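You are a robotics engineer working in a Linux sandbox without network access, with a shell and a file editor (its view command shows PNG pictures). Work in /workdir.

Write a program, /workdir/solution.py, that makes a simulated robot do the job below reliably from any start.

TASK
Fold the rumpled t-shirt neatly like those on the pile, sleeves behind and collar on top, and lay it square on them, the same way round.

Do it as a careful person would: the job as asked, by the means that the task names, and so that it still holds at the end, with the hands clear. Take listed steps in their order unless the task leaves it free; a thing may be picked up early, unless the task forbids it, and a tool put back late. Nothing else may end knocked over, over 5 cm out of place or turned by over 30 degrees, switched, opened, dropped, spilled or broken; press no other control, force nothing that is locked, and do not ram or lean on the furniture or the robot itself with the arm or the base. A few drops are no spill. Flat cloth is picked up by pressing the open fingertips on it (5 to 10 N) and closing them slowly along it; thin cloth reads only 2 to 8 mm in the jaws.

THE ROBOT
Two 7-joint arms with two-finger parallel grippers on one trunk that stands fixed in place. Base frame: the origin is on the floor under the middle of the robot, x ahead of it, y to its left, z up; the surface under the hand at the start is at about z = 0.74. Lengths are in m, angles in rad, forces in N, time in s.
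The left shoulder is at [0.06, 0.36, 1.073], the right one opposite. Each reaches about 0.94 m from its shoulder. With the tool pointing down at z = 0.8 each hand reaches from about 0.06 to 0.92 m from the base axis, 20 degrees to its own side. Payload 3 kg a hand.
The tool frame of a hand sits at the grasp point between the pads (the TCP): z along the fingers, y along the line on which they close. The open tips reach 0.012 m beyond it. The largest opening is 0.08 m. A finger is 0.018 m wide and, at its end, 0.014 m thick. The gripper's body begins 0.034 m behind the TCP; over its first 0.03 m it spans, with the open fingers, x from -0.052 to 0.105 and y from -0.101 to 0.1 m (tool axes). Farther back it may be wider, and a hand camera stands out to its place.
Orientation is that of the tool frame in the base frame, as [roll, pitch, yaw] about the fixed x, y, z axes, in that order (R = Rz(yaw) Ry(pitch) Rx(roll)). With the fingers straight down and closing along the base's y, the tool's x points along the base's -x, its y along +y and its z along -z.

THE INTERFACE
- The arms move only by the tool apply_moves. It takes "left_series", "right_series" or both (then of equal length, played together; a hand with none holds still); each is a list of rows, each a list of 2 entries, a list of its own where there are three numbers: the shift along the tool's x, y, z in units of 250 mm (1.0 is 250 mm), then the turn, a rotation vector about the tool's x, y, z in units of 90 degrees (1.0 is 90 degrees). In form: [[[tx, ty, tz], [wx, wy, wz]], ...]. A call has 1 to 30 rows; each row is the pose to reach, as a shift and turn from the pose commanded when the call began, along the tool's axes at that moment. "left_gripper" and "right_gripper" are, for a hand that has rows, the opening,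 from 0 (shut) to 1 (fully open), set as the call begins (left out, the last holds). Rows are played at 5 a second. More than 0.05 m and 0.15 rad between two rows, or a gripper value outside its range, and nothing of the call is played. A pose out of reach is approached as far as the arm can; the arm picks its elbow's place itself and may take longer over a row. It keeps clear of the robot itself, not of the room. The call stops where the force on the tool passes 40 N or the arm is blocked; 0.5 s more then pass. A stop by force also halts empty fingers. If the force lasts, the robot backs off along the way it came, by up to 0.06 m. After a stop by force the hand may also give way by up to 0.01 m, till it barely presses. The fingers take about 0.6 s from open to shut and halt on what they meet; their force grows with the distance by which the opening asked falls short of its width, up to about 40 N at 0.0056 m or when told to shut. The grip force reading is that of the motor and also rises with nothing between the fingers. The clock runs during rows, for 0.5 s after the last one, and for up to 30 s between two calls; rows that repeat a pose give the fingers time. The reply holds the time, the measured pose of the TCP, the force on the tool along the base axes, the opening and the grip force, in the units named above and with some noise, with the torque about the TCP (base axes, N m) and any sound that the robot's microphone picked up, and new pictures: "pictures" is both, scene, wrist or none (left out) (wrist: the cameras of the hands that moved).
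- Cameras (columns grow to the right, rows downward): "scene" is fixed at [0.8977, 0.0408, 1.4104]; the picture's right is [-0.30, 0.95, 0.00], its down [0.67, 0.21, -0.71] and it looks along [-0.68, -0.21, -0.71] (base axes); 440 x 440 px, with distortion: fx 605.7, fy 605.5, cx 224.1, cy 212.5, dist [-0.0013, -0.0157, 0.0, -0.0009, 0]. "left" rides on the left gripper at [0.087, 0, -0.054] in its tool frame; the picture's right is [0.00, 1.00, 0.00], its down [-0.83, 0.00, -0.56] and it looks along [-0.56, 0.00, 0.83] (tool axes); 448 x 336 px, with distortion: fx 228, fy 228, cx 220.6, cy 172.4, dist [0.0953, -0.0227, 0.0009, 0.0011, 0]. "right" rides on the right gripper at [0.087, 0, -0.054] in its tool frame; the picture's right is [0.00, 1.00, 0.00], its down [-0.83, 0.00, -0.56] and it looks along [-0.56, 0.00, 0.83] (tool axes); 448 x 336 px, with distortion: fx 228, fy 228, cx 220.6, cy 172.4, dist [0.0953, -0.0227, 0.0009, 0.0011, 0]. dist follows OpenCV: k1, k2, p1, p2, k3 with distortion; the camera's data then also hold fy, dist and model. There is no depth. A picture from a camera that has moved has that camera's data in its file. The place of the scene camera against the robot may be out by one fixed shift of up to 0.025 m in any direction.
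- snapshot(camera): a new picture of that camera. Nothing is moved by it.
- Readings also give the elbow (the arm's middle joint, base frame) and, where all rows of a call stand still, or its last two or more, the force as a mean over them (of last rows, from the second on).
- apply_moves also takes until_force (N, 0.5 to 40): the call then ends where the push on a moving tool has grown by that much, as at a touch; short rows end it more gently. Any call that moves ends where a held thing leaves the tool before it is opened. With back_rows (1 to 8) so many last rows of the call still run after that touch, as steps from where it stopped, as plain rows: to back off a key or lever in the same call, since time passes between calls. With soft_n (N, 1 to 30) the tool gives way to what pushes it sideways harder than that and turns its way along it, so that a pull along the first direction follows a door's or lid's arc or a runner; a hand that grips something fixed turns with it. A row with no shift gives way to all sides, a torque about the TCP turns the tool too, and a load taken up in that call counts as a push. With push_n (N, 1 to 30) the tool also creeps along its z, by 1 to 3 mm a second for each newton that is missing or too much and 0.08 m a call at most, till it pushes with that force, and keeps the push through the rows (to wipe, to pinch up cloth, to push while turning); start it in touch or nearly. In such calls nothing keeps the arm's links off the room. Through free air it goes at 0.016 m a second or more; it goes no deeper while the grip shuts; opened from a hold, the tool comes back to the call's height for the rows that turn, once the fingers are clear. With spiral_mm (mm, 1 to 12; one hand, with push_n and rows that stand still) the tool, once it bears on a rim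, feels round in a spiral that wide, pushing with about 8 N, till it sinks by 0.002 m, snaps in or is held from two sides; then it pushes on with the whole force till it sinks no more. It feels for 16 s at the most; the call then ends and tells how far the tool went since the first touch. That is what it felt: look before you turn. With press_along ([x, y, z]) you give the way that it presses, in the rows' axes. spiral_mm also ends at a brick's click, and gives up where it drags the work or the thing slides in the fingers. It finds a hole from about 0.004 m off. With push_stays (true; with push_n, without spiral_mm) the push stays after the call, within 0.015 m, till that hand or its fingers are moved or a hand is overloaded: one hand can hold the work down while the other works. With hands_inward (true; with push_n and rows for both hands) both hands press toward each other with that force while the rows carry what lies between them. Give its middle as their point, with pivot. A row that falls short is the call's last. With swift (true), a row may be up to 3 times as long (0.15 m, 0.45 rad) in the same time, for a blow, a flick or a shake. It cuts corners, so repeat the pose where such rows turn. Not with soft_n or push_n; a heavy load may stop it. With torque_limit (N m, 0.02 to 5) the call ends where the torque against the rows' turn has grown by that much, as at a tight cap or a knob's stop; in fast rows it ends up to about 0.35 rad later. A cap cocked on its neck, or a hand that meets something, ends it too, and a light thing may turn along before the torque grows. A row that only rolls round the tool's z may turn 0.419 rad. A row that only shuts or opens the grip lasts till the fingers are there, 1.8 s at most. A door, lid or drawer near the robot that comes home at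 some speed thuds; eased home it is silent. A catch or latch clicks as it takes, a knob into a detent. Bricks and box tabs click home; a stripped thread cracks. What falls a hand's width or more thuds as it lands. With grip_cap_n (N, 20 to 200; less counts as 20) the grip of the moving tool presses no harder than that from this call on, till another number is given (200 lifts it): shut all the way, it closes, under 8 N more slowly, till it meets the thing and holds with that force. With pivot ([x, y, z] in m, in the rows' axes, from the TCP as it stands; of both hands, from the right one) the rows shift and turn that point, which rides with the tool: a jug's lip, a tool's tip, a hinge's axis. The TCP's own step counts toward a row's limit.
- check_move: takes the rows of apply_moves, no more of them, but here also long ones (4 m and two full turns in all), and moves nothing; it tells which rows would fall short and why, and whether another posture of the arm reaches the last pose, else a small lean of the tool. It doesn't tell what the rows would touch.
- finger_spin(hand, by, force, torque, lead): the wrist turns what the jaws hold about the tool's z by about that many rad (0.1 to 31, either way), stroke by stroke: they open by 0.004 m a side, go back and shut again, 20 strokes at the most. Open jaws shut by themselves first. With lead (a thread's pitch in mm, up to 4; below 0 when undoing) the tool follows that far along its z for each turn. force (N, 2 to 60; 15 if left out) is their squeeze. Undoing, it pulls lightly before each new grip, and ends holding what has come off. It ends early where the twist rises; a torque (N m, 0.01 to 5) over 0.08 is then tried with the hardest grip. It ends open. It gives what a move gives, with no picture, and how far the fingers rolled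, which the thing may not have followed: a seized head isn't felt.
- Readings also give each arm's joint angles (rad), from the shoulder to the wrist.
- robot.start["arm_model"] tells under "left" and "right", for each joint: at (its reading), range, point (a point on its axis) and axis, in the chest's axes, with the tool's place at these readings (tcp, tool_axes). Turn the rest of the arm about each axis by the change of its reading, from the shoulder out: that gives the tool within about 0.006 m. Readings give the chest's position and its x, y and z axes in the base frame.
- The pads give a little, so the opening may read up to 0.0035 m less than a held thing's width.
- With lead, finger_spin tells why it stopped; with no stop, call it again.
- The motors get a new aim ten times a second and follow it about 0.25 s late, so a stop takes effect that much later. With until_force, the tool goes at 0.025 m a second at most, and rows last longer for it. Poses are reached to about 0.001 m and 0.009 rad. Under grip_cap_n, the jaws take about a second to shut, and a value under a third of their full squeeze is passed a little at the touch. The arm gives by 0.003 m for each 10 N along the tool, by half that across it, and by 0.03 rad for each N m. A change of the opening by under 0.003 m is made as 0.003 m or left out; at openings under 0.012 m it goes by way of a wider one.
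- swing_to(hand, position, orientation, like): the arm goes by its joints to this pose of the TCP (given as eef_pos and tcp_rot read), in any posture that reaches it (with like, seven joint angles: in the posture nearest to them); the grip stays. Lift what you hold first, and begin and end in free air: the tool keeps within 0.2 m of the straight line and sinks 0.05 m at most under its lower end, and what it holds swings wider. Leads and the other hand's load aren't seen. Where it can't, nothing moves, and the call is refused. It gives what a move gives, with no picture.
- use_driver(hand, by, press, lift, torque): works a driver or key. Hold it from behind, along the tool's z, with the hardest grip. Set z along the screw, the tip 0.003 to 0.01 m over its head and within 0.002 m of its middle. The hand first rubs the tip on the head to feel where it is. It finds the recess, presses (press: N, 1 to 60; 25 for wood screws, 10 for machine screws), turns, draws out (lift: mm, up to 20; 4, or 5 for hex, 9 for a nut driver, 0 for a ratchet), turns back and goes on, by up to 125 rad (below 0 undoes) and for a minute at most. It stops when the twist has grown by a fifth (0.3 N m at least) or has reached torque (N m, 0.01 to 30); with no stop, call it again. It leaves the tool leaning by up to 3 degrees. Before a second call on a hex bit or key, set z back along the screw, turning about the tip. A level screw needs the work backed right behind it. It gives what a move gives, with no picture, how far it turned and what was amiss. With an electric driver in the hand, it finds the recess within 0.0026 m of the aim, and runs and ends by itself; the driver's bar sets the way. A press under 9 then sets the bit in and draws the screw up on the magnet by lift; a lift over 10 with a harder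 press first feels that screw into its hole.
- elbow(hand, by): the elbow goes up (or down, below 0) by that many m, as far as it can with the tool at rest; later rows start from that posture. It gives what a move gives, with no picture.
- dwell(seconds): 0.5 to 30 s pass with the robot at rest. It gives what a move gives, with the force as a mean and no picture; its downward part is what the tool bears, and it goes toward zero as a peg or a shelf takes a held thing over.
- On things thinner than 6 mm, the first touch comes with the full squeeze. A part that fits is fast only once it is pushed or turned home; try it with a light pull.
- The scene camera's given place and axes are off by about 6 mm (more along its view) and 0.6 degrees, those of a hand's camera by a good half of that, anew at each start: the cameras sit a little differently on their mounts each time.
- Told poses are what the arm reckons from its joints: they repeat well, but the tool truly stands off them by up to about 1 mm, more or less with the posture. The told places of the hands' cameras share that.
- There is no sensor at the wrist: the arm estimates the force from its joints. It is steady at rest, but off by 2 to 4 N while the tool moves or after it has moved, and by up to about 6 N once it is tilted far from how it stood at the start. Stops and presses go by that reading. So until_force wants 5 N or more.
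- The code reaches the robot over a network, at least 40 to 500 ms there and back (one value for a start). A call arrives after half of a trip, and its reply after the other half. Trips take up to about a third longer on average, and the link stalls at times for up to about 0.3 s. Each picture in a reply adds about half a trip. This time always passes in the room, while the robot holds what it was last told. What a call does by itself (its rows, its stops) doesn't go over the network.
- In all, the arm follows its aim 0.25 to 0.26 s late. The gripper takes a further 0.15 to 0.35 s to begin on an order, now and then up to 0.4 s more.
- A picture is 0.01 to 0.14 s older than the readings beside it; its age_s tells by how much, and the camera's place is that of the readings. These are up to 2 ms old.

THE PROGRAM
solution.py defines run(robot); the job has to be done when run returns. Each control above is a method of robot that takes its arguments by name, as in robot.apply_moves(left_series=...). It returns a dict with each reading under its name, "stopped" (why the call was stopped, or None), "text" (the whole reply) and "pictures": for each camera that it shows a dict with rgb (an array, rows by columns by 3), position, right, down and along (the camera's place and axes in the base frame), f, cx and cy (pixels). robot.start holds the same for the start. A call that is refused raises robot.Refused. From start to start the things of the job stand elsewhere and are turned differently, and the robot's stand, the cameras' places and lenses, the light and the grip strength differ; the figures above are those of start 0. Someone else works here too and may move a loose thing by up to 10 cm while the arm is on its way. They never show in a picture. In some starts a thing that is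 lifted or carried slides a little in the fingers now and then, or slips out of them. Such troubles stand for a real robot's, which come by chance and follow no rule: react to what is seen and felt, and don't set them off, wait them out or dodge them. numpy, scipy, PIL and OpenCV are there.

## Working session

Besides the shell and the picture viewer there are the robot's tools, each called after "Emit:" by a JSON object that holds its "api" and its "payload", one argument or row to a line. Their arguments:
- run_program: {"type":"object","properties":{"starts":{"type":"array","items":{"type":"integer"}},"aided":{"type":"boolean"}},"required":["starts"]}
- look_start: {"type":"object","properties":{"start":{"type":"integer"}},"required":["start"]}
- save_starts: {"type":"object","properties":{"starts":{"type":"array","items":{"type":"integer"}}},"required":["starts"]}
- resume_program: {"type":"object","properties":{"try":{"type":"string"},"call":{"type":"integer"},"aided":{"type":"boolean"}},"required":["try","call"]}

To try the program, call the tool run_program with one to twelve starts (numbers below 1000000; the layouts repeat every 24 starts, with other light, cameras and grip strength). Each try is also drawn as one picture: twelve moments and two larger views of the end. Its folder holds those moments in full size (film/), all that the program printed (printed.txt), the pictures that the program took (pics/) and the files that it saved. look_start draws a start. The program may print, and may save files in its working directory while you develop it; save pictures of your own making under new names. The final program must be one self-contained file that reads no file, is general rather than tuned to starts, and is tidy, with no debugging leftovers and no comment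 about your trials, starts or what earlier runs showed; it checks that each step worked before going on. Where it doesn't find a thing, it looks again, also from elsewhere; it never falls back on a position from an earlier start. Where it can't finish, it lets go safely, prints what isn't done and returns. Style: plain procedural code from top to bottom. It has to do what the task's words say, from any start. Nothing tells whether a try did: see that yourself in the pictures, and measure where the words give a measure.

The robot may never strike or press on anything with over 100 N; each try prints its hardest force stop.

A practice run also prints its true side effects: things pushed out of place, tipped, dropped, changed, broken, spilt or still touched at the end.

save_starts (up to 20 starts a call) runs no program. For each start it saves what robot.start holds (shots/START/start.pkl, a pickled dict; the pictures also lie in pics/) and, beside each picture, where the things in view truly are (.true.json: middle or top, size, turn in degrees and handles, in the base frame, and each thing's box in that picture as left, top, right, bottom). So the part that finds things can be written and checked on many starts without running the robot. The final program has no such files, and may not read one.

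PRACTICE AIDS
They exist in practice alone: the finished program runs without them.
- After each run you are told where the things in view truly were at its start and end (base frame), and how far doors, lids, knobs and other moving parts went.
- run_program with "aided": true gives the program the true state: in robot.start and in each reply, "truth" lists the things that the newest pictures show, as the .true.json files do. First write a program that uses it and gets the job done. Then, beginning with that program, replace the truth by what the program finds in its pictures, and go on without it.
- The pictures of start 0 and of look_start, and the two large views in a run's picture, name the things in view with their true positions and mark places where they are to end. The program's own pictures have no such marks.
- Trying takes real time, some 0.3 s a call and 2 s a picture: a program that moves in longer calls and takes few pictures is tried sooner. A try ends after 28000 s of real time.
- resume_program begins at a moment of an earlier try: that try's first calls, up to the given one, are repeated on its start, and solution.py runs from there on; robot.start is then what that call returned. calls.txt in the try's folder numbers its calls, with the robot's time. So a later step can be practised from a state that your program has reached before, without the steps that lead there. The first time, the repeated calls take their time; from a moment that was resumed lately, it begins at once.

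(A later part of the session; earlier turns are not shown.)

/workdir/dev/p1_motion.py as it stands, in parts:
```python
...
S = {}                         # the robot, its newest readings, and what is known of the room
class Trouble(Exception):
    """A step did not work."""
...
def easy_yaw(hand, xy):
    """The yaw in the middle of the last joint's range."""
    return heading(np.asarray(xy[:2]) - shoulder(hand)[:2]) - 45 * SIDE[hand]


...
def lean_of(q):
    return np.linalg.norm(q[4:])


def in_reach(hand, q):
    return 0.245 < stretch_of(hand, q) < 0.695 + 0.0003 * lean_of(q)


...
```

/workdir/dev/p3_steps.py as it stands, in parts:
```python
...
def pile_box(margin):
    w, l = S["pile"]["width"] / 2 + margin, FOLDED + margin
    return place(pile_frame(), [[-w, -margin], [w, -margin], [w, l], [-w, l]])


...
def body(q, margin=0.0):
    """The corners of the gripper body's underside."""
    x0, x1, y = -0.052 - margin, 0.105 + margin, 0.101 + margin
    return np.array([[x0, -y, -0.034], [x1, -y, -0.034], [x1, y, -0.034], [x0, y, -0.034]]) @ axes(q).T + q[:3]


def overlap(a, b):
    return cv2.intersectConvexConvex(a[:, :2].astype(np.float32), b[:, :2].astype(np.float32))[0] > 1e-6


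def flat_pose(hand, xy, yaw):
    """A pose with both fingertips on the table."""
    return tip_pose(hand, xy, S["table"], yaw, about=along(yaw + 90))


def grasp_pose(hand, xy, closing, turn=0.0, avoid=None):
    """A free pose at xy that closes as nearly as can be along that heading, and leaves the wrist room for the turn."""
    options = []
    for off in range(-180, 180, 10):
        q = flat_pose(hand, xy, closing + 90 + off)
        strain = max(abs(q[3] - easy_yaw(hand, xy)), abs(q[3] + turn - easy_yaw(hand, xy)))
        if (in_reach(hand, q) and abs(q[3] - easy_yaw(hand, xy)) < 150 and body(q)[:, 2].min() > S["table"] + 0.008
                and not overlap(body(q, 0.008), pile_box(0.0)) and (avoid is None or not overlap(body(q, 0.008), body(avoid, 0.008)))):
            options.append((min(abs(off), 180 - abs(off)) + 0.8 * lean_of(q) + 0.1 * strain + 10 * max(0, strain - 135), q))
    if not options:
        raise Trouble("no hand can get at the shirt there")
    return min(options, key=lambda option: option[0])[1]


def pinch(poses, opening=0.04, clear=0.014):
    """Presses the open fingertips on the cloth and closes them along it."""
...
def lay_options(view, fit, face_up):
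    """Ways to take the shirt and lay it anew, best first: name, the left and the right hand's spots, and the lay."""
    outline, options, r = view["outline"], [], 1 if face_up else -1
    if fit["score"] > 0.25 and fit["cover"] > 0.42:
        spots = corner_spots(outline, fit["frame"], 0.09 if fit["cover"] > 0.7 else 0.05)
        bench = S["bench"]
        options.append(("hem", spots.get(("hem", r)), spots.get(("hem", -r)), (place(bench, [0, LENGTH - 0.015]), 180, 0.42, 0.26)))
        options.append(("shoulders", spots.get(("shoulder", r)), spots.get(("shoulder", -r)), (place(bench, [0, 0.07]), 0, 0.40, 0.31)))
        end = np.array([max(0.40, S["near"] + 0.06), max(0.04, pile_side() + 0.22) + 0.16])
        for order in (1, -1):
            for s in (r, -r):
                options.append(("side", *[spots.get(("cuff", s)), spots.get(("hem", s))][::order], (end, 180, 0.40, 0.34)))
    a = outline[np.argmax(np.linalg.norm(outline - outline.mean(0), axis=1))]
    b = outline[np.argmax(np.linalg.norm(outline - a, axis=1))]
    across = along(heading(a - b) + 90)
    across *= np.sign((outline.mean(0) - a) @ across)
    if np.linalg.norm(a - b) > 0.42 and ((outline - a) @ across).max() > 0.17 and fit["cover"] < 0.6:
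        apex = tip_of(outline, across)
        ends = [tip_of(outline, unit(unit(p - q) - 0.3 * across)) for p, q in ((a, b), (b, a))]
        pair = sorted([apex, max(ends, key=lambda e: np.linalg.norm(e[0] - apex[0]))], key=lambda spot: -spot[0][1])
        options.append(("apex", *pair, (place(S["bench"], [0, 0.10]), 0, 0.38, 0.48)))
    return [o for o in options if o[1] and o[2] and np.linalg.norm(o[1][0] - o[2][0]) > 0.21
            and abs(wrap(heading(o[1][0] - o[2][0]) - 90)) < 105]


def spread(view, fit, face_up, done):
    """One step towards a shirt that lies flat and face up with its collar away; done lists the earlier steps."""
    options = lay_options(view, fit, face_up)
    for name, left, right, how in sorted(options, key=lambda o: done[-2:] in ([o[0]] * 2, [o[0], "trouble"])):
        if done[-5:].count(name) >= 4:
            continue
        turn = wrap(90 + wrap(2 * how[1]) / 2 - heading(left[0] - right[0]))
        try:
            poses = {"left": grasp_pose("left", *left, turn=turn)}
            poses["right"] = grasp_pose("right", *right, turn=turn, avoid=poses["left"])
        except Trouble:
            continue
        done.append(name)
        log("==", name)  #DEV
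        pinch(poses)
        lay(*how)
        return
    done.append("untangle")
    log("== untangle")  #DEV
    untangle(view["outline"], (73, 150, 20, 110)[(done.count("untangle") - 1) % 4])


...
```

```bash
cd /workdir && cat dev/p9_dev.py dev/variants.py dev/build.py dev/planshow.py dev/show.py
```

```text
import time, pickle
V = {}
def log(*a):
    with open("log.txt", "a") as f: print(*a, file=f)
def dev_begin(robot):
    S["t0"] = time.time(); S["n"] = 0; S["calls"] = 0
    k = int(abs(robot.start["left_eef_pos"][0]) * 1e4)
    key = START_KEYS.get(tuple(np.round(robot.start["left_eef_pos"], 2)), k)
    V.update(VARIANTS[key % len(VARIANTS)]); log("variant", V)
def note(rows, i, arrived, options):
    import inspect
    S["calls"] += 1
    r = S["now"]; who = [f.function for f in inspect.stack()[2:6] if f.function not in ("go", "move", "<module>", "run")][:2]
    s = f"#{S['calls']} {'<'.join(who)} t={r['clock']:.1f}/{time.time()-S['t0']:.0f}"
    for h in rows:
        s += f" | {h[0]} {np.round(measured(h)[:3],3).tolist()} {np.round(measured(h)[3:]).astype(int).tolist()} F{r[h+'_ft_force']} w={r[h+'_width']} g={r[h+'_grasp_force']} e{np.round(r[h+'_elbow'],2).tolist()}"
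    if not arrived and "until_force" not in options:
        s += f" SHORT {r['stopped']} want " + str({h: np.round(p[i:i+30][-1], 3).tolist() for h, p in rows.items()}) + " :: " + r["text"].split("clock")[0][:400].replace("\n", " ") + str([r[h + "_joint angles"] for h in HANDS])
    elif "until_force" in options: s += " touched" if r["stopped"] else " free"
    log(s)
def keep(reply, cam, tag):
    S["n"] += 1; S["calls"] += 1
    name = f"{S['n']:02d}_{tag}_{cam[0]}"
    pic = reply["pictures"][cam]
    pickle.dump({"pic": pic, "truth": reply.get("truth"), "S": {k: v for k, v in S.items() if k not in ("robot", "now")}}, open(name + ".pkl", "wb"))
    log(f"#{S['calls']} pic", name)
def shot(hands, tag):
    if V.get("shots"):
        for h in hands: picture(h, tag)
VARIANTS = [dict(line=[0.085, 0.072], drag1=0.02, drag2=0.005, mid=0.045, limit=380, shots=1), dict(line=[0.09, 0.074], drag1=0.02, drag2=0.012, mid=0.045, limit=380, shots=1)]
import sys, pickle, numpy as np, glob
starts=[int(s) for s in sys.argv[1].split(',')] if len(sys.argv)>1 and sys.argv[1] else []
keys={}
for i,s in enumerate(starts):
    try: keys[tuple(float(x) for x in np.round(pickle.load(open(f'/workdir/shots/{s}/start.pkl','rb'))['left_eef_pos'],2))]=i
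    except FileNotFoundError: pass
src=''.join(open(f).read() for f in sorted(glob.glob('/workdir/dev/p[0-9]_*.py')))
src+=f"\nSTART_KEYS = {keys!r}\n"+open('/workdir/dev/variants.py').read()
for x in sys.argv[2:]: src+=open(f'/workdir/dev/{x}.py').read()
open('/workdir/solution.py','w').write(src)
compile(src,'solution.py','exec')
import sys,glob,re,pickle,time
args=sys.argv[1:]; sys.argv=['x']
exec(open('/workdir/dev/show.py').read().split("if __name__")[0])
exec(open('/workdir/dev/p3_steps.py').read())
exec(open('/workdir/dev/variants.py').read()); V=VARIANTS[0]
LOG=[]
def log(*a): LOG.append(' '.join(map(str,a)))
class Stop(Exception): pass
def move(*a,**k): pass
def picture(*a): return p['pic']
def above_things(h): return 0
def pinch(poses,*a): raise Stop(poses)
ims=[]
for item in args[1].split(','):
    s,ns=item.split(':'); d=f'/workdir/runs/{args[0]}_start{s}'
    for n in ns.split('+'):
        f=glob.glob(f'{d}/{int(n):02d}_*.pkl')[0]
        p=pickle.load(open(f,'rb')); S.update(p['S']); top=map_of(p['pic'],0.744)
        view=look('left',[0.5,0]); o=view['outline']; fit=fit_pattern(o)
        up=shows_print(view,fit)
        im=top[:,:,::-1].copy()
        for q,off in zip(to_px(place(fit['frame'],EDGE)).astype(int),fit['off']): cv2.circle(im,tuple(map(int,q)),1,(0,255,0) if off<0.01 else (0,0,255),-1)
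        for k,(xy,c) in corner_spots(o,fit['frame'],0.09 if fit['cover']>0.7 else 0.05).items(): cv2.line(im,*[tuple(map(int,to_px(xy+t*along(c)))) for t in (-.02,.02)],(255,0,255),2)
        done=[]
        try: spread(view,fit,up,done)
        except Stop as e:
            for h,q in e.args[0].items():
                cv2.polylines(im,[to_px(body(q)[:,:2]).astype(np.int32)],True,(0,140,255) if h=='left' else (255,100,0),1)
                for t in (-.02,.02): cv2.circle(im,tuple(map(int,to_px(q[:2]+TIP*axes(q)[:2,2]+t*along(q[3]+90)))),3,(0,255,255),-1)
        except Trouble as e: done=[str(e)]
        c=to_px(o.mean(0)).astype(int)+200; im=np.pad(im,((200,200),(200,200),(0,0)))[c[1]-170:c[1]+170,c[0]-180:c[0]+180]
        px=int(args[3]) if len(args)>3 else 230
        im=cv2.resize(im,(px*18//17,px),interpolation=cv2.INTER_AREA)
        cv2.putText(im,f"{s}:{n} s{fit['score']:.2f} c{fit['cover']:.2f} {'up' if up else 'dn'} {done[0]}",(2,12),0,0.42,(0,0,255),1)
        ims.append(im)
mont(ims,'/workdir/tmp/m.png',int(args[2]),px)
import sys, glob, re
exec(''.join(open(f'/workdir/dev/{f}').read() for f in ('p1_motion.py','p2_vision.py')))
import pickle
sys.path.insert(0,'/workdir/dev'); from mont import mont
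def tile(f, size=(0.56,0.64), px=200, z=None, marks=False):
    d=pickle.load(open(f,'rb')); pic=d['pic']; st=d['S']; name=f.split('/')[-1][:-4]
    if re.search('pinch|over|hang|down|raw',name): 
        im=cv2.resize(pic['rgb'],(int(px*size[1]/size[0]),px),interpolation=cv2.INTER_AREA)
    else:
        onpile=re.search('end|pile',name)
        top=map_of(pic, z or (0.81 if onpile else 0.744))
        c=st['pile']['middle'] if onpile and 'pile' in st else place(st['bench'],[0,0.22]) if 'bench' in st else np.array([0.55,-0.3])
        u=to_px(c).astype(int)+200; top=np.pad(top,((200,200),(200,200),(0,0))); a,b=int(size[0]/RES/2),int(size[1]/RES/2)
        im=cv2.resize(top[u[1]-a:u[1]+a,u[0]-b:u[0]+b],(int(px*size[1]/size[0]),px),interpolation=cv2.INTER_AREA if px<2*a else cv2.INTER_CUBIC)
    im=np.clip(im*(200/max(np.percentile(im,80),60)),0,255).astype(np.uint8)[:,:,::-1].copy()
    cv2.putText(im,f.split('start')[-1].split('/')[0]+' '+name,(2,12),0,0.42,(0,0,255),1)
    return im
if __name__=='__main__':
    run,pat,cols,px=sys.argv[1],sys.argv[2],int(sys.argv[3]),int(sys.argv[4])
    size=tuple(map(float,sys.argv[6].split(','))) if len(sys.argv)>6 else (0.56,0.64)
    dirs=[glob.glob(f'/workdir/runs/{run}_start{s}')[0] for s in sys.argv[5].split(',')] if len(sys.argv)>5 and sys.argv[5] else sorted(glob.glob(f'/workdir/runs/{run}_*'),key=lambda d:int(re.findall(r'\d+',d.split('start')[-1])[0]))
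    ims=[]
    for d in dirs:
        fs=[f for f in sorted(glob.glob(d+'/*.pkl')) if re.search(pat,f.split('/')[-1])]
        row=[tile(f,size,px) for f in fs]
        if cols>0:
            while len(row)%cols: row.append(np.zeros_like(row[0]))
        ims+=row
    mont(ims,'/workdir/tmp/m.png',abs(cols),px)
```

```bash
cd /workdir && python3 dev/planshow.py 017 1:7+8,4:8+9,6:8,14:8,18:7+8,3:13,13:16 5 260 && cat dev/mock.py
```

```text
import sys, os, pickle, inspect, glob, numpy as np, cv2
os.makedirs('/workdir/tmp/mock',exist_ok=True); os.chdir('/workdir/tmp/mock')
G={}; exec(open('/workdir/solution.py').read(),G)
from scipy.spatial.transform import Rotation as Rot
PILES={0:(.487,-.442),1:(.587,-.442),3:(.487,-.342),4:(.437,-.242),5:(.537,-.292),6:(.537,-.192),11:(.437,-.192),13:(.587,-.342),14:(.537,-.392),17:(.437,-.492),18:(.637,-.392)}
place,PAT,S=G['place'],G['PATTERN'],G['S']
PRINT=np.array([[-.05,.07],[.05,.07],[.05,.19],[-.05,.19]])
class Robot:
    class Refused(Exception): pass
    def __init__(s,k):
        s.start=pickle.load(open(f'/workdir/shots/{k}/start.pkl','rb')); s.pile=np.array(PILES[k]); s.t=0; s.msgs=[]
        s.p={h:np.array(s.start[h+'_eef_pos']) for h in G['HANDS']}; s.R={h:Rot.from_euler('xyz',s.start[h+'_tcp_rot']).as_matrix() for h in G['HANDS']}
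        s.g={h:1 for h in G['HANDS']}; a=np.linspace(0,6.28,30); s.shirt=s.pile+[0.04,0.39]+0.11*np.c_[np.cos(a),np.sin(a)]; s.pr=None; s.onpile=False; s.lean=0
    def apply_moves(s,**k):
        who=[f.function for f in inspect.stack()[1:8]]; stopped=None; fz=0
        for h in G['HANDS']:
            if h+'_series' not in k: continue
            rows=k[h+'_series']; assert 1<=len(rows)<=30; n=len(rows); p0,R0=s.p[h],s.R[h]; s.g[h]=k.get(h+'_gripper',s.g[h]); assert 0<=s.g[h]<=1
            for t,w in rows:
                p=p0+R0@np.array(t)*.25; R=R0@Rot.from_rotvec(np.array(w)*np.pi/2).as_matrix()
                if np.linalg.norm(p-s.p[h])>.05 or Rot.from_matrix(s.R[h].T@R).magnitude()>.15: s.msgs.append(f'ROWLIMIT {who}')
                z=R[:,2]; c=p-.207*z-G['shoulder'](h); st=np.hypot(c@z,np.linalg.norm(c-(c@z)*z)-.088)
                if not .215<st<.719: s.msgs.append(f'REACH {h} {st:.3f} {np.round(p,2)} {[w for w in who if w not in ("play","go","move","through","job","run")][:2]}')
                floor=.815 if abs(p[:2]-s.pile).max()<.08 else .752
                if p[2]<floor: p[2]=floor; fz=6
                s.p[h],s.R[h]=p,R
        s.t+=n*.2+1
        r=dict(stopped=stopped,clock=s.t,text='')
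        for h in G['HANDS']: r.update({h+'_eef_pos':s.p[h].tolist(),h+'_tcp_rot':Rot.from_matrix(s.R[h]).as_euler('xyz').tolist(),h+'_ft_force':[0,0,fz],h+'_width':max(.003,.08*s.g[h]),h+'_grasp_force':40,h+'_elbow':[0,0,0],h+'_joint angles':[0]})
        L={f.function:f.frame.f_locals for f in inspect.stack()[1:9]}
        if 'draw_out' in who and 'untangle' in who:
            h=L['draw_out']['hand']; sd=G['SIDE'][h]; s.shirt=s.p[h][:2]+np.array([[0,0],[.06,-.3*sd],[0,-(.36 if h=='left' else .46)*sd],[-.06,-.3*sd]]); s.pr=None
        if 'let_go' in who:
            l,rr=s.p['left'][:2],s.p['right'][:2]
            def by(A,B,poly,pr):
                f=np.array([0,0,G['heading'](l-rr)-G['heading'](np.subtract(A,B))-90]); f[:2]=(l+rr)/2-place(f,(np.array(A)+B)/2)
                s.f=f; s.shirt=place(f,poly); s.pr=place(f,PRINT) if pr else None
            if 'lay' in who and 'untangle' in who:
                by([.23,.12],[-.145,.42],np.array([p for p in PAT if p[1]<.12+(.23-p[0])*.8+.03]),False)
            elif 'lay' in who:
                n=L['spread']['name']
                if n=='side': by([.225,.12],[.125,.417],PAT,True)
                elif n=='hem': by([.125,.417],[-.125,.417],PAT,True)
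                else: by([.15,.07],[-.15,.07],PAT,True)
            elif 'tuck' in who:
                sd=L['tuck']['s']; uv=G['unplace'](s.f,s.shirt); uv=G['resample'](uv)[0]; uv[:,0]=sd*np.minimum(sd*uv[:,0],G['fold_line'](uv[:,1])+.002); s.f[:2]=place(s.f,[sd*L['tuck']['drag'],0]); s.shirt=place(s.f,uv); s.pr=place(s.f,PRINT)
            elif 'lay_on_pile' in who: s.shirt=None; s.pr=None
        return r
    def snapshot(s,camera):
        R=s.R[camera]; pic=dict(s.start['pictures'][camera]); pic.update(position=s.p[camera]+R@[.087,0,-.054],right=R@[0,1,0],down=R@[-.829,0,-.559],along=R@[-.559,0,.829],dist=[0]*5)
        im=np.full((336,448,3),50,np.uint8)
        def poly(xy,z,col):
            d=np.c_[xy,np.full(len(xy),z)]-pic['position']; w=np.maximum(d@pic['along'],.02)
            cv2.fillPoly(im,[np.round(np.c_[d@pic['right']/w*pic['f']+pic['cx'],d@pic['down']/w*pic['fy']+pic['cy']]).astype(np.int32)],col)
        poly(s.pile+[[-.23,-.18],[.47,-.18],[.47,1.2],[-.23,1.2]],.74,(200,200,200))
        if s.shirt is not None: poly(s.shirt,.744,(30,120,120))
        if s.pr is not None: poly(s.pr,.744,(230,230,220))
        pf=np.array([s.pile[0]+.1145,s.pile[1],0])
        poly(place(pf,[[-.09,.013],[.09,.013],[.09,.229],[-.09,.229]]),.795,(30,120,120)); poly(place(pf,PRINT),.8,(230,230,220))
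        pic['rgb']=im; return dict(pictures={camera:pic})
for k in (map(int,sys.argv[1].split(',')) if len(sys.argv)>1 else PILES):
    if os.path.exists('log.txt'): os.remove('log.txt')
    S.clear(); r=Robot(k); G['run'](r); L=open('log.txt').read().split('\n')
    print(k,'t',round(r.t),[l for l in L if l[:2]=='==' or l[:5] in('TROUB','FATAL','first','span ')]); print('   ',*list(dict.fromkeys(r.msgs))[:5],sep='\n    ') if r.msgs else 0
    if any('Traceback' in l for l in L): print('\n'.join(L[-12:]))
```

View /workdir/tmp/m.png

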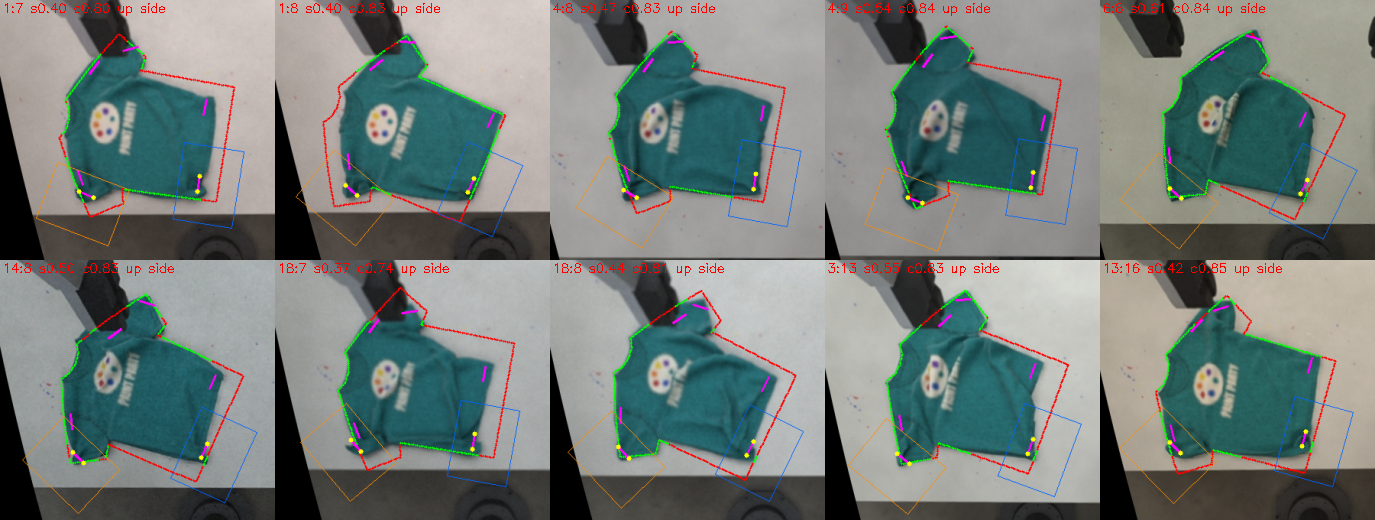

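```bash
cd /workdir && python3 - <<'E'
p='dev/p3_steps.py'; s=open(p).read()
a=s.index('def grasp_pose('); b=s.index('def pinch(')
s=s[:a]+'''def grasps(hand, xy, closing, turn=0.0):
    """Free poses at xy with their bodies; the best close nearest to that heading and leave the wrist room for the turn."""
    options = []
    for off in range(-180, 180, 10):
        q = flat_pose(hand, xy, closing + 90 + off)
        strain = max(abs(q[3] - easy_yaw(hand, xy)), abs(q[3] + turn - easy_yaw(hand, xy)))
        room = body(q, 0.008)
        if (in_reach(hand, q) and abs(q[3] - easy_yaw(hand, xy)) < 150 and body(q)[:, 2].min() > S["table"] + 0.008
                and not overlap(room, pile_box(0.0))):
            options.append((min(abs(off), 180 - abs(off)) + 0.8 * lean_of(q) + 0.1 * strain + 10 * max(0, strain - 135), q, room))
    return options


def cheapest(options):
    if not options:
        raise Trouble("no hand can get at the shirt there")
    return min(options, key=lambda option: option[0])[1]


def grasp_pose(hand, xy, closing, avoid=None):
    return cheapest([o for o in grasps(hand, xy, closing) if avoid is None or not overlap(o[2], body(avoid, 0.008))])


def grasp_pair(left, right, turn):
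    lefts, rights = grasps("left", *left, turn), grasps("right", *right, turn)
    return cheapest([(a[0] + b[0], {"left": a[1], "right": b[1]}) for a in lefts for b in rights if not overlap(a[2], b[2])])


'''+s[b:]
s=s.replace('''            poses = {"left": grasp_pose("left", *left, turn=turn)}
            poses["right"] = grasp_pose("right", *right, turn=turn, avoid=poses["left"])
''','''            poses = grasp_pair(left, right, turn)
''')
s=s.replace("np.linalg.norm(o[1][0] - o[2][0]) > 0.21","np.linalg.norm(o[1][0] - o[2][0]) > 0.17")
open(p,'w').write(s)
E
python3 dev/planshow.py 017 1:7+8,4:8+9,6:8,14:8,18:7+8,3:13,13:16 5 260
```

```text
(no output)
```

View /workdir/tmp/m.png

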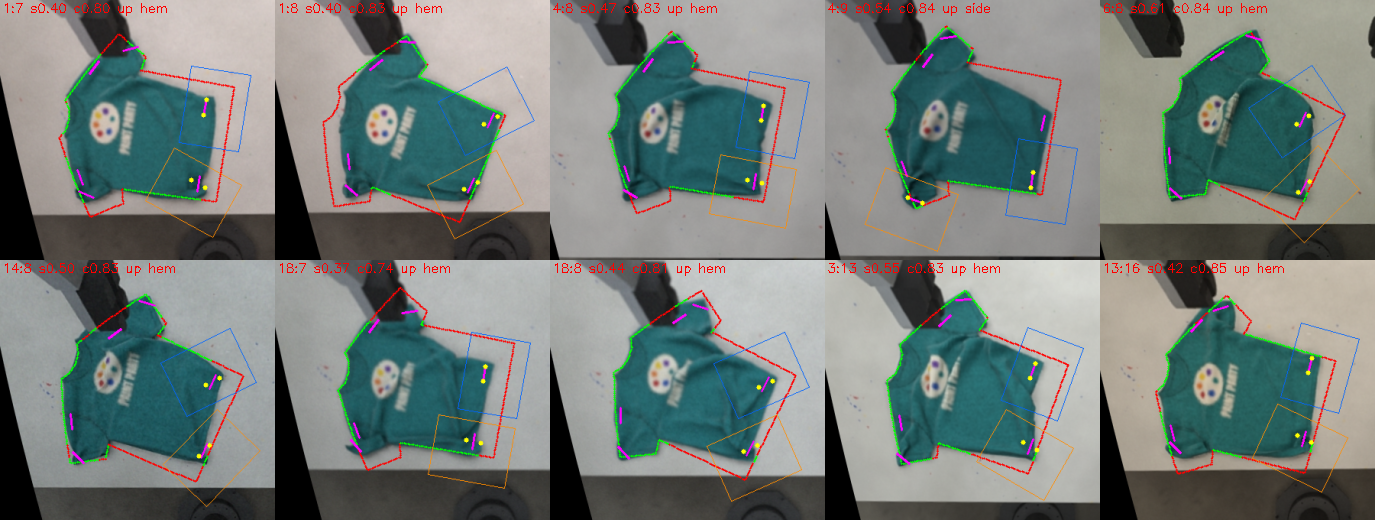

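```bash
cd /workdir && python3 - <<'E'
p='dev/p3_steps.py'; s=open(p).read()
s=s.replace("options.append((min(abs(off), 180 - abs(off)) + 0.8","options.append((min(abs(off), 180 - abs(off)) ** 2 / 30 + 0.8")
s=s.replace("np.linalg.norm(o[1][0] - o[2][0]) > 0.17","np.linalg.norm(o[1][0] - o[2][0]) > 0.155")
open(p,'w').write(s)
E
python3 dev/build.py "0,1,3,4,5,6,11,13,14,17,18,20" && python3 dev/mock.py 0,1,4,11,17,18 && python3 dev/planshow.py 017 1:7,4:8+9,6:8,18:7 5 200
```

```text
The shirt lies folded on the pile.
0 t 265 ['== untangle', 'span 0.542 back 0.37', '== side', 'span 0.332 back 0.45', '== hem', 'span 0.252 back 0.47', '== fold', 'first 0.012']
The shirt lies folded on the pile.
1 t 265 ['== untangle', 'span 0.542 back 0.37', '== side', 'span 0.332 back 0.45', '== hem', 'span 0.252 back 0.47', '== fold', 'first 0.046']
The shirt lies folded on the pile.
4 t 269 ['== untangle', 'span 0.542 back 0.37', '== side', 'span 0.332 back 0.45', '== hem', 'span 0.252 back 0.47', '== fold', 'first 0.012']
The shirt lies folded on the pile.
11 t 269 ['== untangle', 'span 0.542 back 0.37', '== side', 'span 0.332 back 0.42', '== hem', 'span 0.252 back 0.47', '== fold', 'first 0.012']
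The shirt lies folded on the pile.
17 t 265 ['== untangle', 'span 0.542 back 0.37', '== side', 'span 0.332 back 0.45', '== hem', 'span 0.252 back 0.47', '== fold', 'first 0.012']
The shirt lies folded on the pile.
18 t 267 ['== untangle', 'span 0.542 back 0.37', '== side', 'span 0.332 back 0.4', '== hem', 'span 0.252 back 0.47', '== fold', 'first 0.041999999999999996']
```

View /workdir/tmp/m.png

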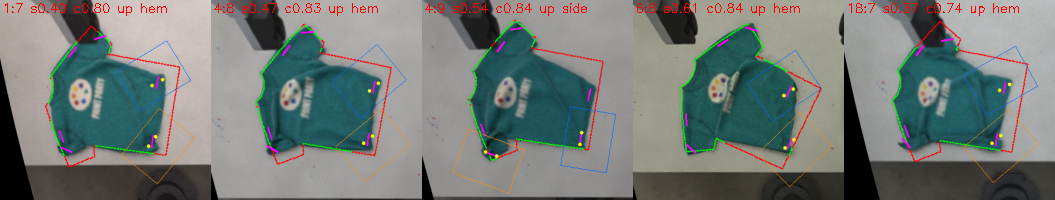

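Emit:
{"api": "run_program", "payload": {
  "starts": [0,1,3,4,5,6,11,13,14,17,18,20],
  "aided": true
}}

```text
start 0: the program ran to its end; ended at 432 s after 154 calls; force stops 0; side effects: none; picture: runs/018_start0/film.png
truly, at the start (base frame, m): teal t-shirt middle [0.524, -0.056, 0.77], its own corners (two of the hem, then the upper outer ends) [[0.49, -0.042, 0.741], [0.503, 0.015, 0.742], [0.482, -0.021, 0.763], [0.558, -0.059, 0.741]], the middle of its top edge [0.561, 0.005, 0.742], 20% lying open; folded teal t-shirt middle [0.487, -0.442, 0.792], turned -90.0 degrees; folded teal t-shirt middle [0.5, -0.443, 0.771], turned -89.0 degrees; folded teal t-shirt middle [0.491, -0.44, 0.75], turned -91.0 degrees
truly, at the end (base frame, m): teal t-shirt middle [0.467, 0.019, 0.747], its own corners (two of the hem, then the upper outer ends) [[0.401, 0.294, 0.75], [0.615, 0.082, 0.76], [0.436, -0.182, 0.748], [0.632, 0.079, 0.749]], the middle of its top edge [0.497, -0.138, 0.747], 52% lying open; folded teal t-shirt middle [0.487, -0.442, 0.792], turned -90.0 degrees; folded teal t-shirt middle [0.5, -0.443, 0.771], turned -89.0 degrees; folded teal t-shirt middle [0.491, -0.44, 0.75], turned -91.0 degrees
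Trying again: an arm fell short
Not done: the shirt does not lie neatly folded on the pile.

start 1: the program ran to its end; ended at 330 s after 112 calls; force stops 0; side effects: none; picture: runs/018_start1/film.png
truly, at the start (base frame, m): teal t-shirt middle [0.63, 0.047, 0.77], its own corners (two of the hem, then the upper outer ends) [[0.593, 0.047, 0.741], [0.585, 0.105, 0.742], [0.578, 0.064, 0.763], [0.662, 0.057, 0.741]], the middle of its top edge [0.642, 0.118, 0.743], 21% lying open; folded teal t-shirt middle [0.587, -0.442, 0.792], turned -90.0 degrees; folded teal t-shirt middle [0.6, -0.443, 0.771], turned -89.0 degrees; folded teal t-shirt middle [0.591, -0.44, 0.75], turned -91.0 degrees
truly, at the end (base frame, m): teal t-shirt middle [0.572, -0.44, 0.815], its own corners (two of the hem, then the upper outer ends) [[0.659, -0.384, 0.814], [0.649, -0.521, 0.811], [0.631, -0.427, 0.812], [0.647, -0.426, 0.818]], the middle of its top edge [0.673, -0.433, 0.804], 30% lying open; folded teal t-shirt middle [0.587, -0.442, 0.792], turned -90.0 degrees; folded teal t-shirt middle [0.6, -0.443, 0.771], turned -89.0 degrees; folded teal t-shirt middle [0.591, -0.44, 0.75], turned -91.0 degrees
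Not done: the shirt does not lie neatly folded on the pile.

start 3: the program ran to its end; ended at 412 s after 125 calls; force stops 2, the hardest at 40 N; side effects: none; picture: runs/018_start3/film.png
truly, at the start (base frame, m): teal t-shirt middle [0.593, 0.082, 0.77], its own corners (two of the hem, then the upper outer ends) [[0.561, 0.1, 0.741], [0.581, 0.155, 0.742], [0.556, 0.122, 0.763], [0.626, 0.075, 0.741]], the middle of its top edge [0.638, 0.138, 0.743], 21% lying open; folded teal t-shirt middle [0.487, -0.342, 0.792], turned -90.0 degrees; folded teal t-shirt middle [0.5, -0.343, 0.771], turned -89.0 degrees; folded teal t-shirt middle [0.491, -0.34, 0.75], turned -91.0 degrees
truly, at the end (base frame, m): teal t-shirt middle [0.578, 0.013, 0.747], its own corners (two of the hem, then the upper outer ends) [[0.352, 0.122, 0.742], [0.362, -0.096, 0.747], [0.656, -0.105, 0.741], [0.661, 0.157, 0.741]], the middle of its top edge [0.776, 0.009, 0.742], 84% lying open; folded teal t-shirt middle [0.487, -0.342, 0.792], turned -90.0 degrees; folded teal t-shirt middle [0.5, -0.343, 0.771], turned -89.0 degrees; folded teal t-shirt middle [0.491, -0.34, 0.75], turned -91.0 degrees
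Trying again: an arm fell short
Trying again: an arm fell short
Trying again: an arm fell short
Not done: the shirt does not lie neatly folded on the pile.

start 4: the program ran to its end; ended at 409 s after 142 calls; force stops 2, the hardest at 40 N; side effects: none; picture: runs/018_start4/film.png
truly, at the start (base frame, m): teal t-shirt middle [0.529, 0.201, 0.77], its own corners (two of the hem, then the upper outer ends) [[0.492, 0.204, 0.741], [0.487, 0.262, 0.742], [0.478, 0.221, 0.763], [0.562, 0.21, 0.741]], the middle of its top edge [0.545, 0.271, 0.743], 21% lying open; folded teal t-shirt middle [0.437, -0.242, 0.792], turned -90.0 degrees; folded teal t-shirt middle [0.45, -0.243, 0.771], turned -89.0 degrees
truly, at the end (base frame, m): teal t-shirt middle [0.548, 0.115, 0.748], its own corners (two of the hem, then the upper outer ends) [[0.39, 0.214, 0.748], [0.362, 0.006, 0.774], [0.652, -0.001, 0.741], [0.695, 0.196, 0.748]], the middle of its top edge [0.728, 0.127, 0.748], 69% lying open; folded teal t-shirt middle [0.437, -0.242, 0.792], turned -90.0 degrees; folded teal t-shirt middle [0.45, -0.243, 0.771], turned -89.0 degrees; folded teal t-shirt middle [0.441, -0.24, 0.75], turned -91.0 degrees
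Trying again: stopped in row 14 (left hand): the force on the tool passed its limit at 40 N (the readings are from after the stop); the commanded pose is now the measured one
Not done: the shirt does not lie neatly folded on the pile.

start 5: the program ran to its end; ended at 411 s after 151 calls; force stops 0; side effects: none; picture: runs/018_start5/film.png
truly, at the start (base frame, m): teal t-shirt middle [0.623, 0.12, 0.77], its own corners (two of the hem, then the upper outer ends) [[0.588, 0.13, 0.741], [0.595, 0.189, 0.742], [0.578, 0.151, 0.763], [0.657, 0.121, 0.741]], the middle of its top edge [0.654, 0.185, 0.743], 21% lying open; folded teal t-shirt middle [0.537, -0.292, 0.792], turned -90.0 degrees; folded teal t-shirt middle [0.55, -0.293, 0.771], turned -89.0 degrees; folded teal t-shirt middle [0.541, -0.29, 0.75], turned -91.0 degrees
truly, at the end (base frame, m): teal t-shirt middle [0.544, 0.138, 0.755], its own corners (two of the hem, then the upper outer ends) [[0.583, -0.075, 0.742], [0.548, 0.13, 0.744], [0.563, 0.386, 0.754], [0.527, -0.039, 0.741]], the middle of its top edge [0.56, 0.193, 0.747], 35% lying open; folded teal t-shirt middle [0.537, -0.292, 0.792], turned -90.0 degrees; folded teal t-shirt middle [0.55, -0.293, 0.771], turned -89.0 degrees
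Trying again: an arm fell short
Trying again: an arm fell short
Trying again: an arm fell short
Trying again: an arm fell short
Trying again: an arm fell short
Trying again: an arm fell short
Not done: the shirt does not lie neatly folded on the pile.

start 6: the program ran to its end; ended at 373 s after 115 calls; force stops 1, the hardest at 40 N; side effects: none; picture: runs/018_start6/film.png
truly, at the start (base frame, m): teal t-shirt middle [0.577, 0.275, 0.77], its own corners (two of the hem, then the upper outer ends) [[0.548, 0.298, 0.741], [0.577, 0.349, 0.742], [0.546, 0.32, 0.763], [0.609, 0.264, 0.741]], the middle of its top edge [0.63, 0.324, 0.743], 21% lying open; folded teal t-shirt middle [0.537, -0.192, 0.792], turned -90.0 degrees; folded teal t-shirt middle [0.55, -0.193, 0.771], turned -89.0 degrees; folded teal t-shirt middle [0.541, -0.19, 0.75], turned -91.0 degrees
truly, at the end (base frame, m): teal t-shirt middle [0.526, -0.198, 0.816], its own corners (two of the hem, then the upper outer ends) [[0.609, -0.142, 0.817], [0.6, -0.261, 0.803], [0.597, -0.184, 0.81], [0.58, -0.206, 0.825]], the middle of its top edge [0.626, -0.18, 0.804], 29% lying open
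Not done: the shirt does not lie neatly folded on the pile.

start 11: the program ran to its end; ended at 386 s after 140 calls; force stops 1, the hardest at 40 N; side effects: none; picture: runs/018_start11/film.png
truly, at the start (base frame, m): teal t-shirt middle [0.544, 0.29, 0.77], its own corners (two of the hem, then the upper outer ends) [[0.511, 0.304, 0.741], [0.525, 0.361, 0.742], [0.503, 0.326, 0.763], [0.578, 0.286, 0.741]], the middle of its top edge [0.583, 0.35, 0.743], 21% lying open; folded teal t-shirt middle [0.437, -0.192, 0.792], turned -90.0 degrees; folded teal t-shirt middle [0.45, -0.193, 0.771], turned -89.0 degrees; folded teal t-shirt middle [0.441, -0.19, 0.75], turned -91.0 degrees
truly, at the end (base frame, m): teal t-shirt middle [0.483, 0.329, 0.766], its own corners (two of the hem, then the upper outer ends) [[0.437, 0.256, 0.749], [0.347, 0.346, 0.742], [0.531, 0.244, 0.741], [0.504, 0.312, 0.762]], the middle of its top edge [0.462, 0.336, 0.742], 25% lying open; folded teal t-shirt middle [0.437, -0.192, 0.792], turned -90.0 degrees
Trying again: an arm fell short
Trying again: an arm fell short
Trying again: an arm fell short
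Trying again: an arm fell short
Trying again: an arm fell short
Trying again: an arm fell short
Not done: the shirt does not lie neatly folded on the pile.

start 13: the program ran to its end; ended at 386 s after 126 calls; force stops 1, the hardest at 40 N; side effects: none; picture: runs/018_start13/film.png
truly, at the start (base frame, m): teal t-shirt middle [0.665, 0.102, 0.77], its own corners (two of the hem, then the upper outer ends) [[0.629, 0.102, 0.741], [0.619, 0.16, 0.742], [0.613, 0.119, 0.763], [0.698, 0.113, 0.741]], the middle of its top edge [0.676, 0.173, 0.743], 21% lying open; folded teal t-shirt middle [0.587, -0.342, 0.792], turned -90.0 degrees; folded teal t-shirt middle [0.6, -0.343, 0.771], turned -89.0 degrees; folded teal t-shirt middle [0.591, -0.34, 0.75], turned -91.0 degrees
truly, at the end (base frame, m): teal t-shirt middle [0.55, 0.204, 0.747], its own corners (two of the hem, then the upper outer ends) [[0.42, 0.027, 0.742], [0.552, 0.033, 0.742], [0.802, 0.193, 0.746], [0.426, 0.363, 0.782]], the middle of its top edge [0.61, 0.375, 0.742], 75% lying open; folded teal t-shirt middle [0.587, -0.342, 0.792], turned -90.0 degrees; folded teal t-shirt middle [0.6, -0.343, 0.771], turned -89.0 degrees
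Trying again: stopped in row 13 (right hand): the force on the tool passed its limit at 40 N (the readings are from after the stop) (hand on the other arm); the commanded pose is now the measured one
Trying again: an arm fell short
Not done: the shirt does not lie neatly folded on the pile.

start 14: the program ran to its end; ended at 404 s after 140 calls; force stops 1, the hardest at 40 N; side effects: none; picture: runs/018_start14/film.png
truly, at the start (base frame, m): teal t-shirt middle [0.565, 0.065, 0.77], its own corners (two of the hem, then the upper outer ends) [[0.529, 0.072, 0.741], [0.531, 0.131, 0.742], [0.517, 0.092, 0.763], [0.599, 0.069, 0.741]], the middle of its top edge [0.59, 0.132, 0.743], 21% lying open; folded teal t-shirt middle [0.537, -0.392, 0.792], turned -90.0 degrees; folded teal t-shirt middle [0.55, -0.393, 0.771], turned -89.0 degrees; folded teal t-shirt middle [0.541, -0.39, 0.75], turned -91.0 degrees
truly, at the end (base frame, m): teal t-shirt middle [0.478, 0.102, 0.748], its own corners (two of the hem, then the upper outer ends) [[0.622, -0.028, 0.742], [0.41, -0.162, 0.748], [0.621, 0.08, 0.748], [0.544, 0.249, 0.748]], the middle of its top edge [0.461, 0.285, 0.745], 50% lying open; folded teal t-shirt middle [0.537, -0.392, 0.792], turned -90.0 degrees; folded teal t-shirt middle [0.55, -0.393, 0.771], turned -89.0 degrees; folded teal t-shirt middle [0.541, -0.39, 0.75], turned -91.0 degrees
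Trying again: an arm fell short
Trying again: an arm fell short
Trying again: the sides did not fold straight
Not done: the shirt does not lie neatly folded on the pile.

start 17: the program ran to its end; ended at 359 s after 117 calls; force stops 0; side effects: none; picture: runs/018_start17/film.png
truly, at the start (base frame, m): teal t-shirt middle [0.469, -0.084, 0.77], its own corners (two of the hem, then the upper outer ends) [[0.441, -0.061, 0.741], [0.471, -0.01, 0.742], [0.44, -0.038, 0.763], [0.501, -0.097, 0.741]], the middle of its top edge [0.523, -0.037, 0.743], 21% lying open; folded teal t-shirt middle [0.437, -0.492, 0.792], turned -90.0 degrees; folded teal t-shirt middle [0.45, -0.493, 0.771], turned -89.0 degrees; folded teal t-shirt middle [0.441, -0.49, 0.75], turned -91.0 degrees
truly, at the end (base frame, m): teal t-shirt middle [0.426, -0.49, 0.816], its own corners (two of the hem, then the upper outer ends) [[0.502, -0.438, 0.814], [0.5, -0.55, 0.808], [0.484, -0.469, 0.816], [0.496, -0.515, 0.816]], the middle of its top edge [0.534, -0.478, 0.804], 29% lying open; folded teal t-shirt middle [0.437, -0.492, 0.792], turned -90.0 degrees; folded teal t-shirt middle [0.45, -0.493, 0.771], turned -89.0 degrees; folded teal t-shirt middle [0.441, -0.49, 0.75], turned -91.0 degrees; notched back rail middle [0.36, 0.63, 0.753], turned 0.0 degrees
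The shirt lies folded on the pile.

start 18: the program ran to its end; ended at 387 s after 142 calls; force stops 2, the hardest at 40 N; side effects: none; picture: runs/018_start18/film.png
truly, at the start (base frame, m): teal t-shirt middle [0.735, 0.032, 0.77], its own corners (two of the hem, then the upper outer ends) [[0.708, 0.056, 0.741], [0.739, 0.106, 0.742], [0.707, 0.079, 0.763], [0.767, 0.019, 0.741]], the middle of its top edge [0.791, 0.077, 0.743], 21% lying open; folded teal t-shirt middle [0.637, -0.392, 0.792], turned -90.0 degrees; folded teal t-shirt middle [0.65, -0.393, 0.771], turned -89.0 degrees; folded teal t-shirt middle [0.641, -0.39, 0.75], turned -91.0 degrees
truly, at the end (base frame, m): teal t-shirt middle [0.558, 0.059, 0.745], its own corners (two of the hem, then the upper outer ends) [[0.771, -0.072, 0.742], [0.734, 0.241, 0.75], [0.486, 0.279, 0.744], [0.477, -0.201, 0.746]], the middle of its top edge [0.564, 0.044, 0.742], 70% lying open; folded teal t-shirt middle [0.637, -0.392, 0.792], turned -90.0 degrees
Trying again: an arm fell short
Trying again: an arm fell short
Not done: the shirt does not lie neatly folded on the pile.

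start 20: the program ran to its end; ended at 392 s after 136 calls; force stops 1, the hardest at 40 N; side effects: none; picture: runs/018_start20/film.png
truly, at the start (base frame, m): teal t-shirt middle [0.575, 0.059, 0.77], its own corners (two of the hem, then the upper outer ends) [[0.539, 0.055, 0.741], [0.523, 0.112, 0.742], [0.521, 0.071, 0.763], [0.606, 0.073, 0.741]], the middle of its top edge [0.579, 0.131, 0.743], 21% lying open; folded teal t-shirt middle [0.537, -0.392, 0.792], turned -90.0 degrees; folded teal t-shirt middle [0.55, -0.393, 0.771], turned -89.0 degrees; folded teal t-shirt middle [0.541, -0.39, 0.75], turned -91.0 degrees
truly, at the end (base frame, m): teal t-shirt middle [0.464, 0.067, 0.747], its own corners (two of the hem, then the upper outer ends) [[0.408, 0.326, 0.744], [0.563, 0.166, 0.749], [0.478, -0.148, 0.744], [0.643, 0.089, 0.749]], the middle of its top edge [0.493, -0.1, 0.746], 52% lying open; folded teal t-shirt middle [0.537, -0.392, 0.792], turned -90.0 degrees; folded teal t-shirt middle [0.55, -0.393, 0.771], turned -89.0 degrees; folded teal t-shirt middle [0.541, -0.39, 0.75], turned -91.0 degrees
solution.py:753: RuntimeWarning: Mean of empty slice.
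  "print at", np.round(unplace(frame, GRID[view["printed"]].mean(0)), 3), round(view["printed"].sum() * RES ** 2 / S["pile"]["print_area"], 2), (edges * 1000).astype(int).tolist())  #DEV
  ret = um.true_divide(
Trying again: the sides did not fold straight
Not done: the shirt does not lie neatly folded on the pile.
```

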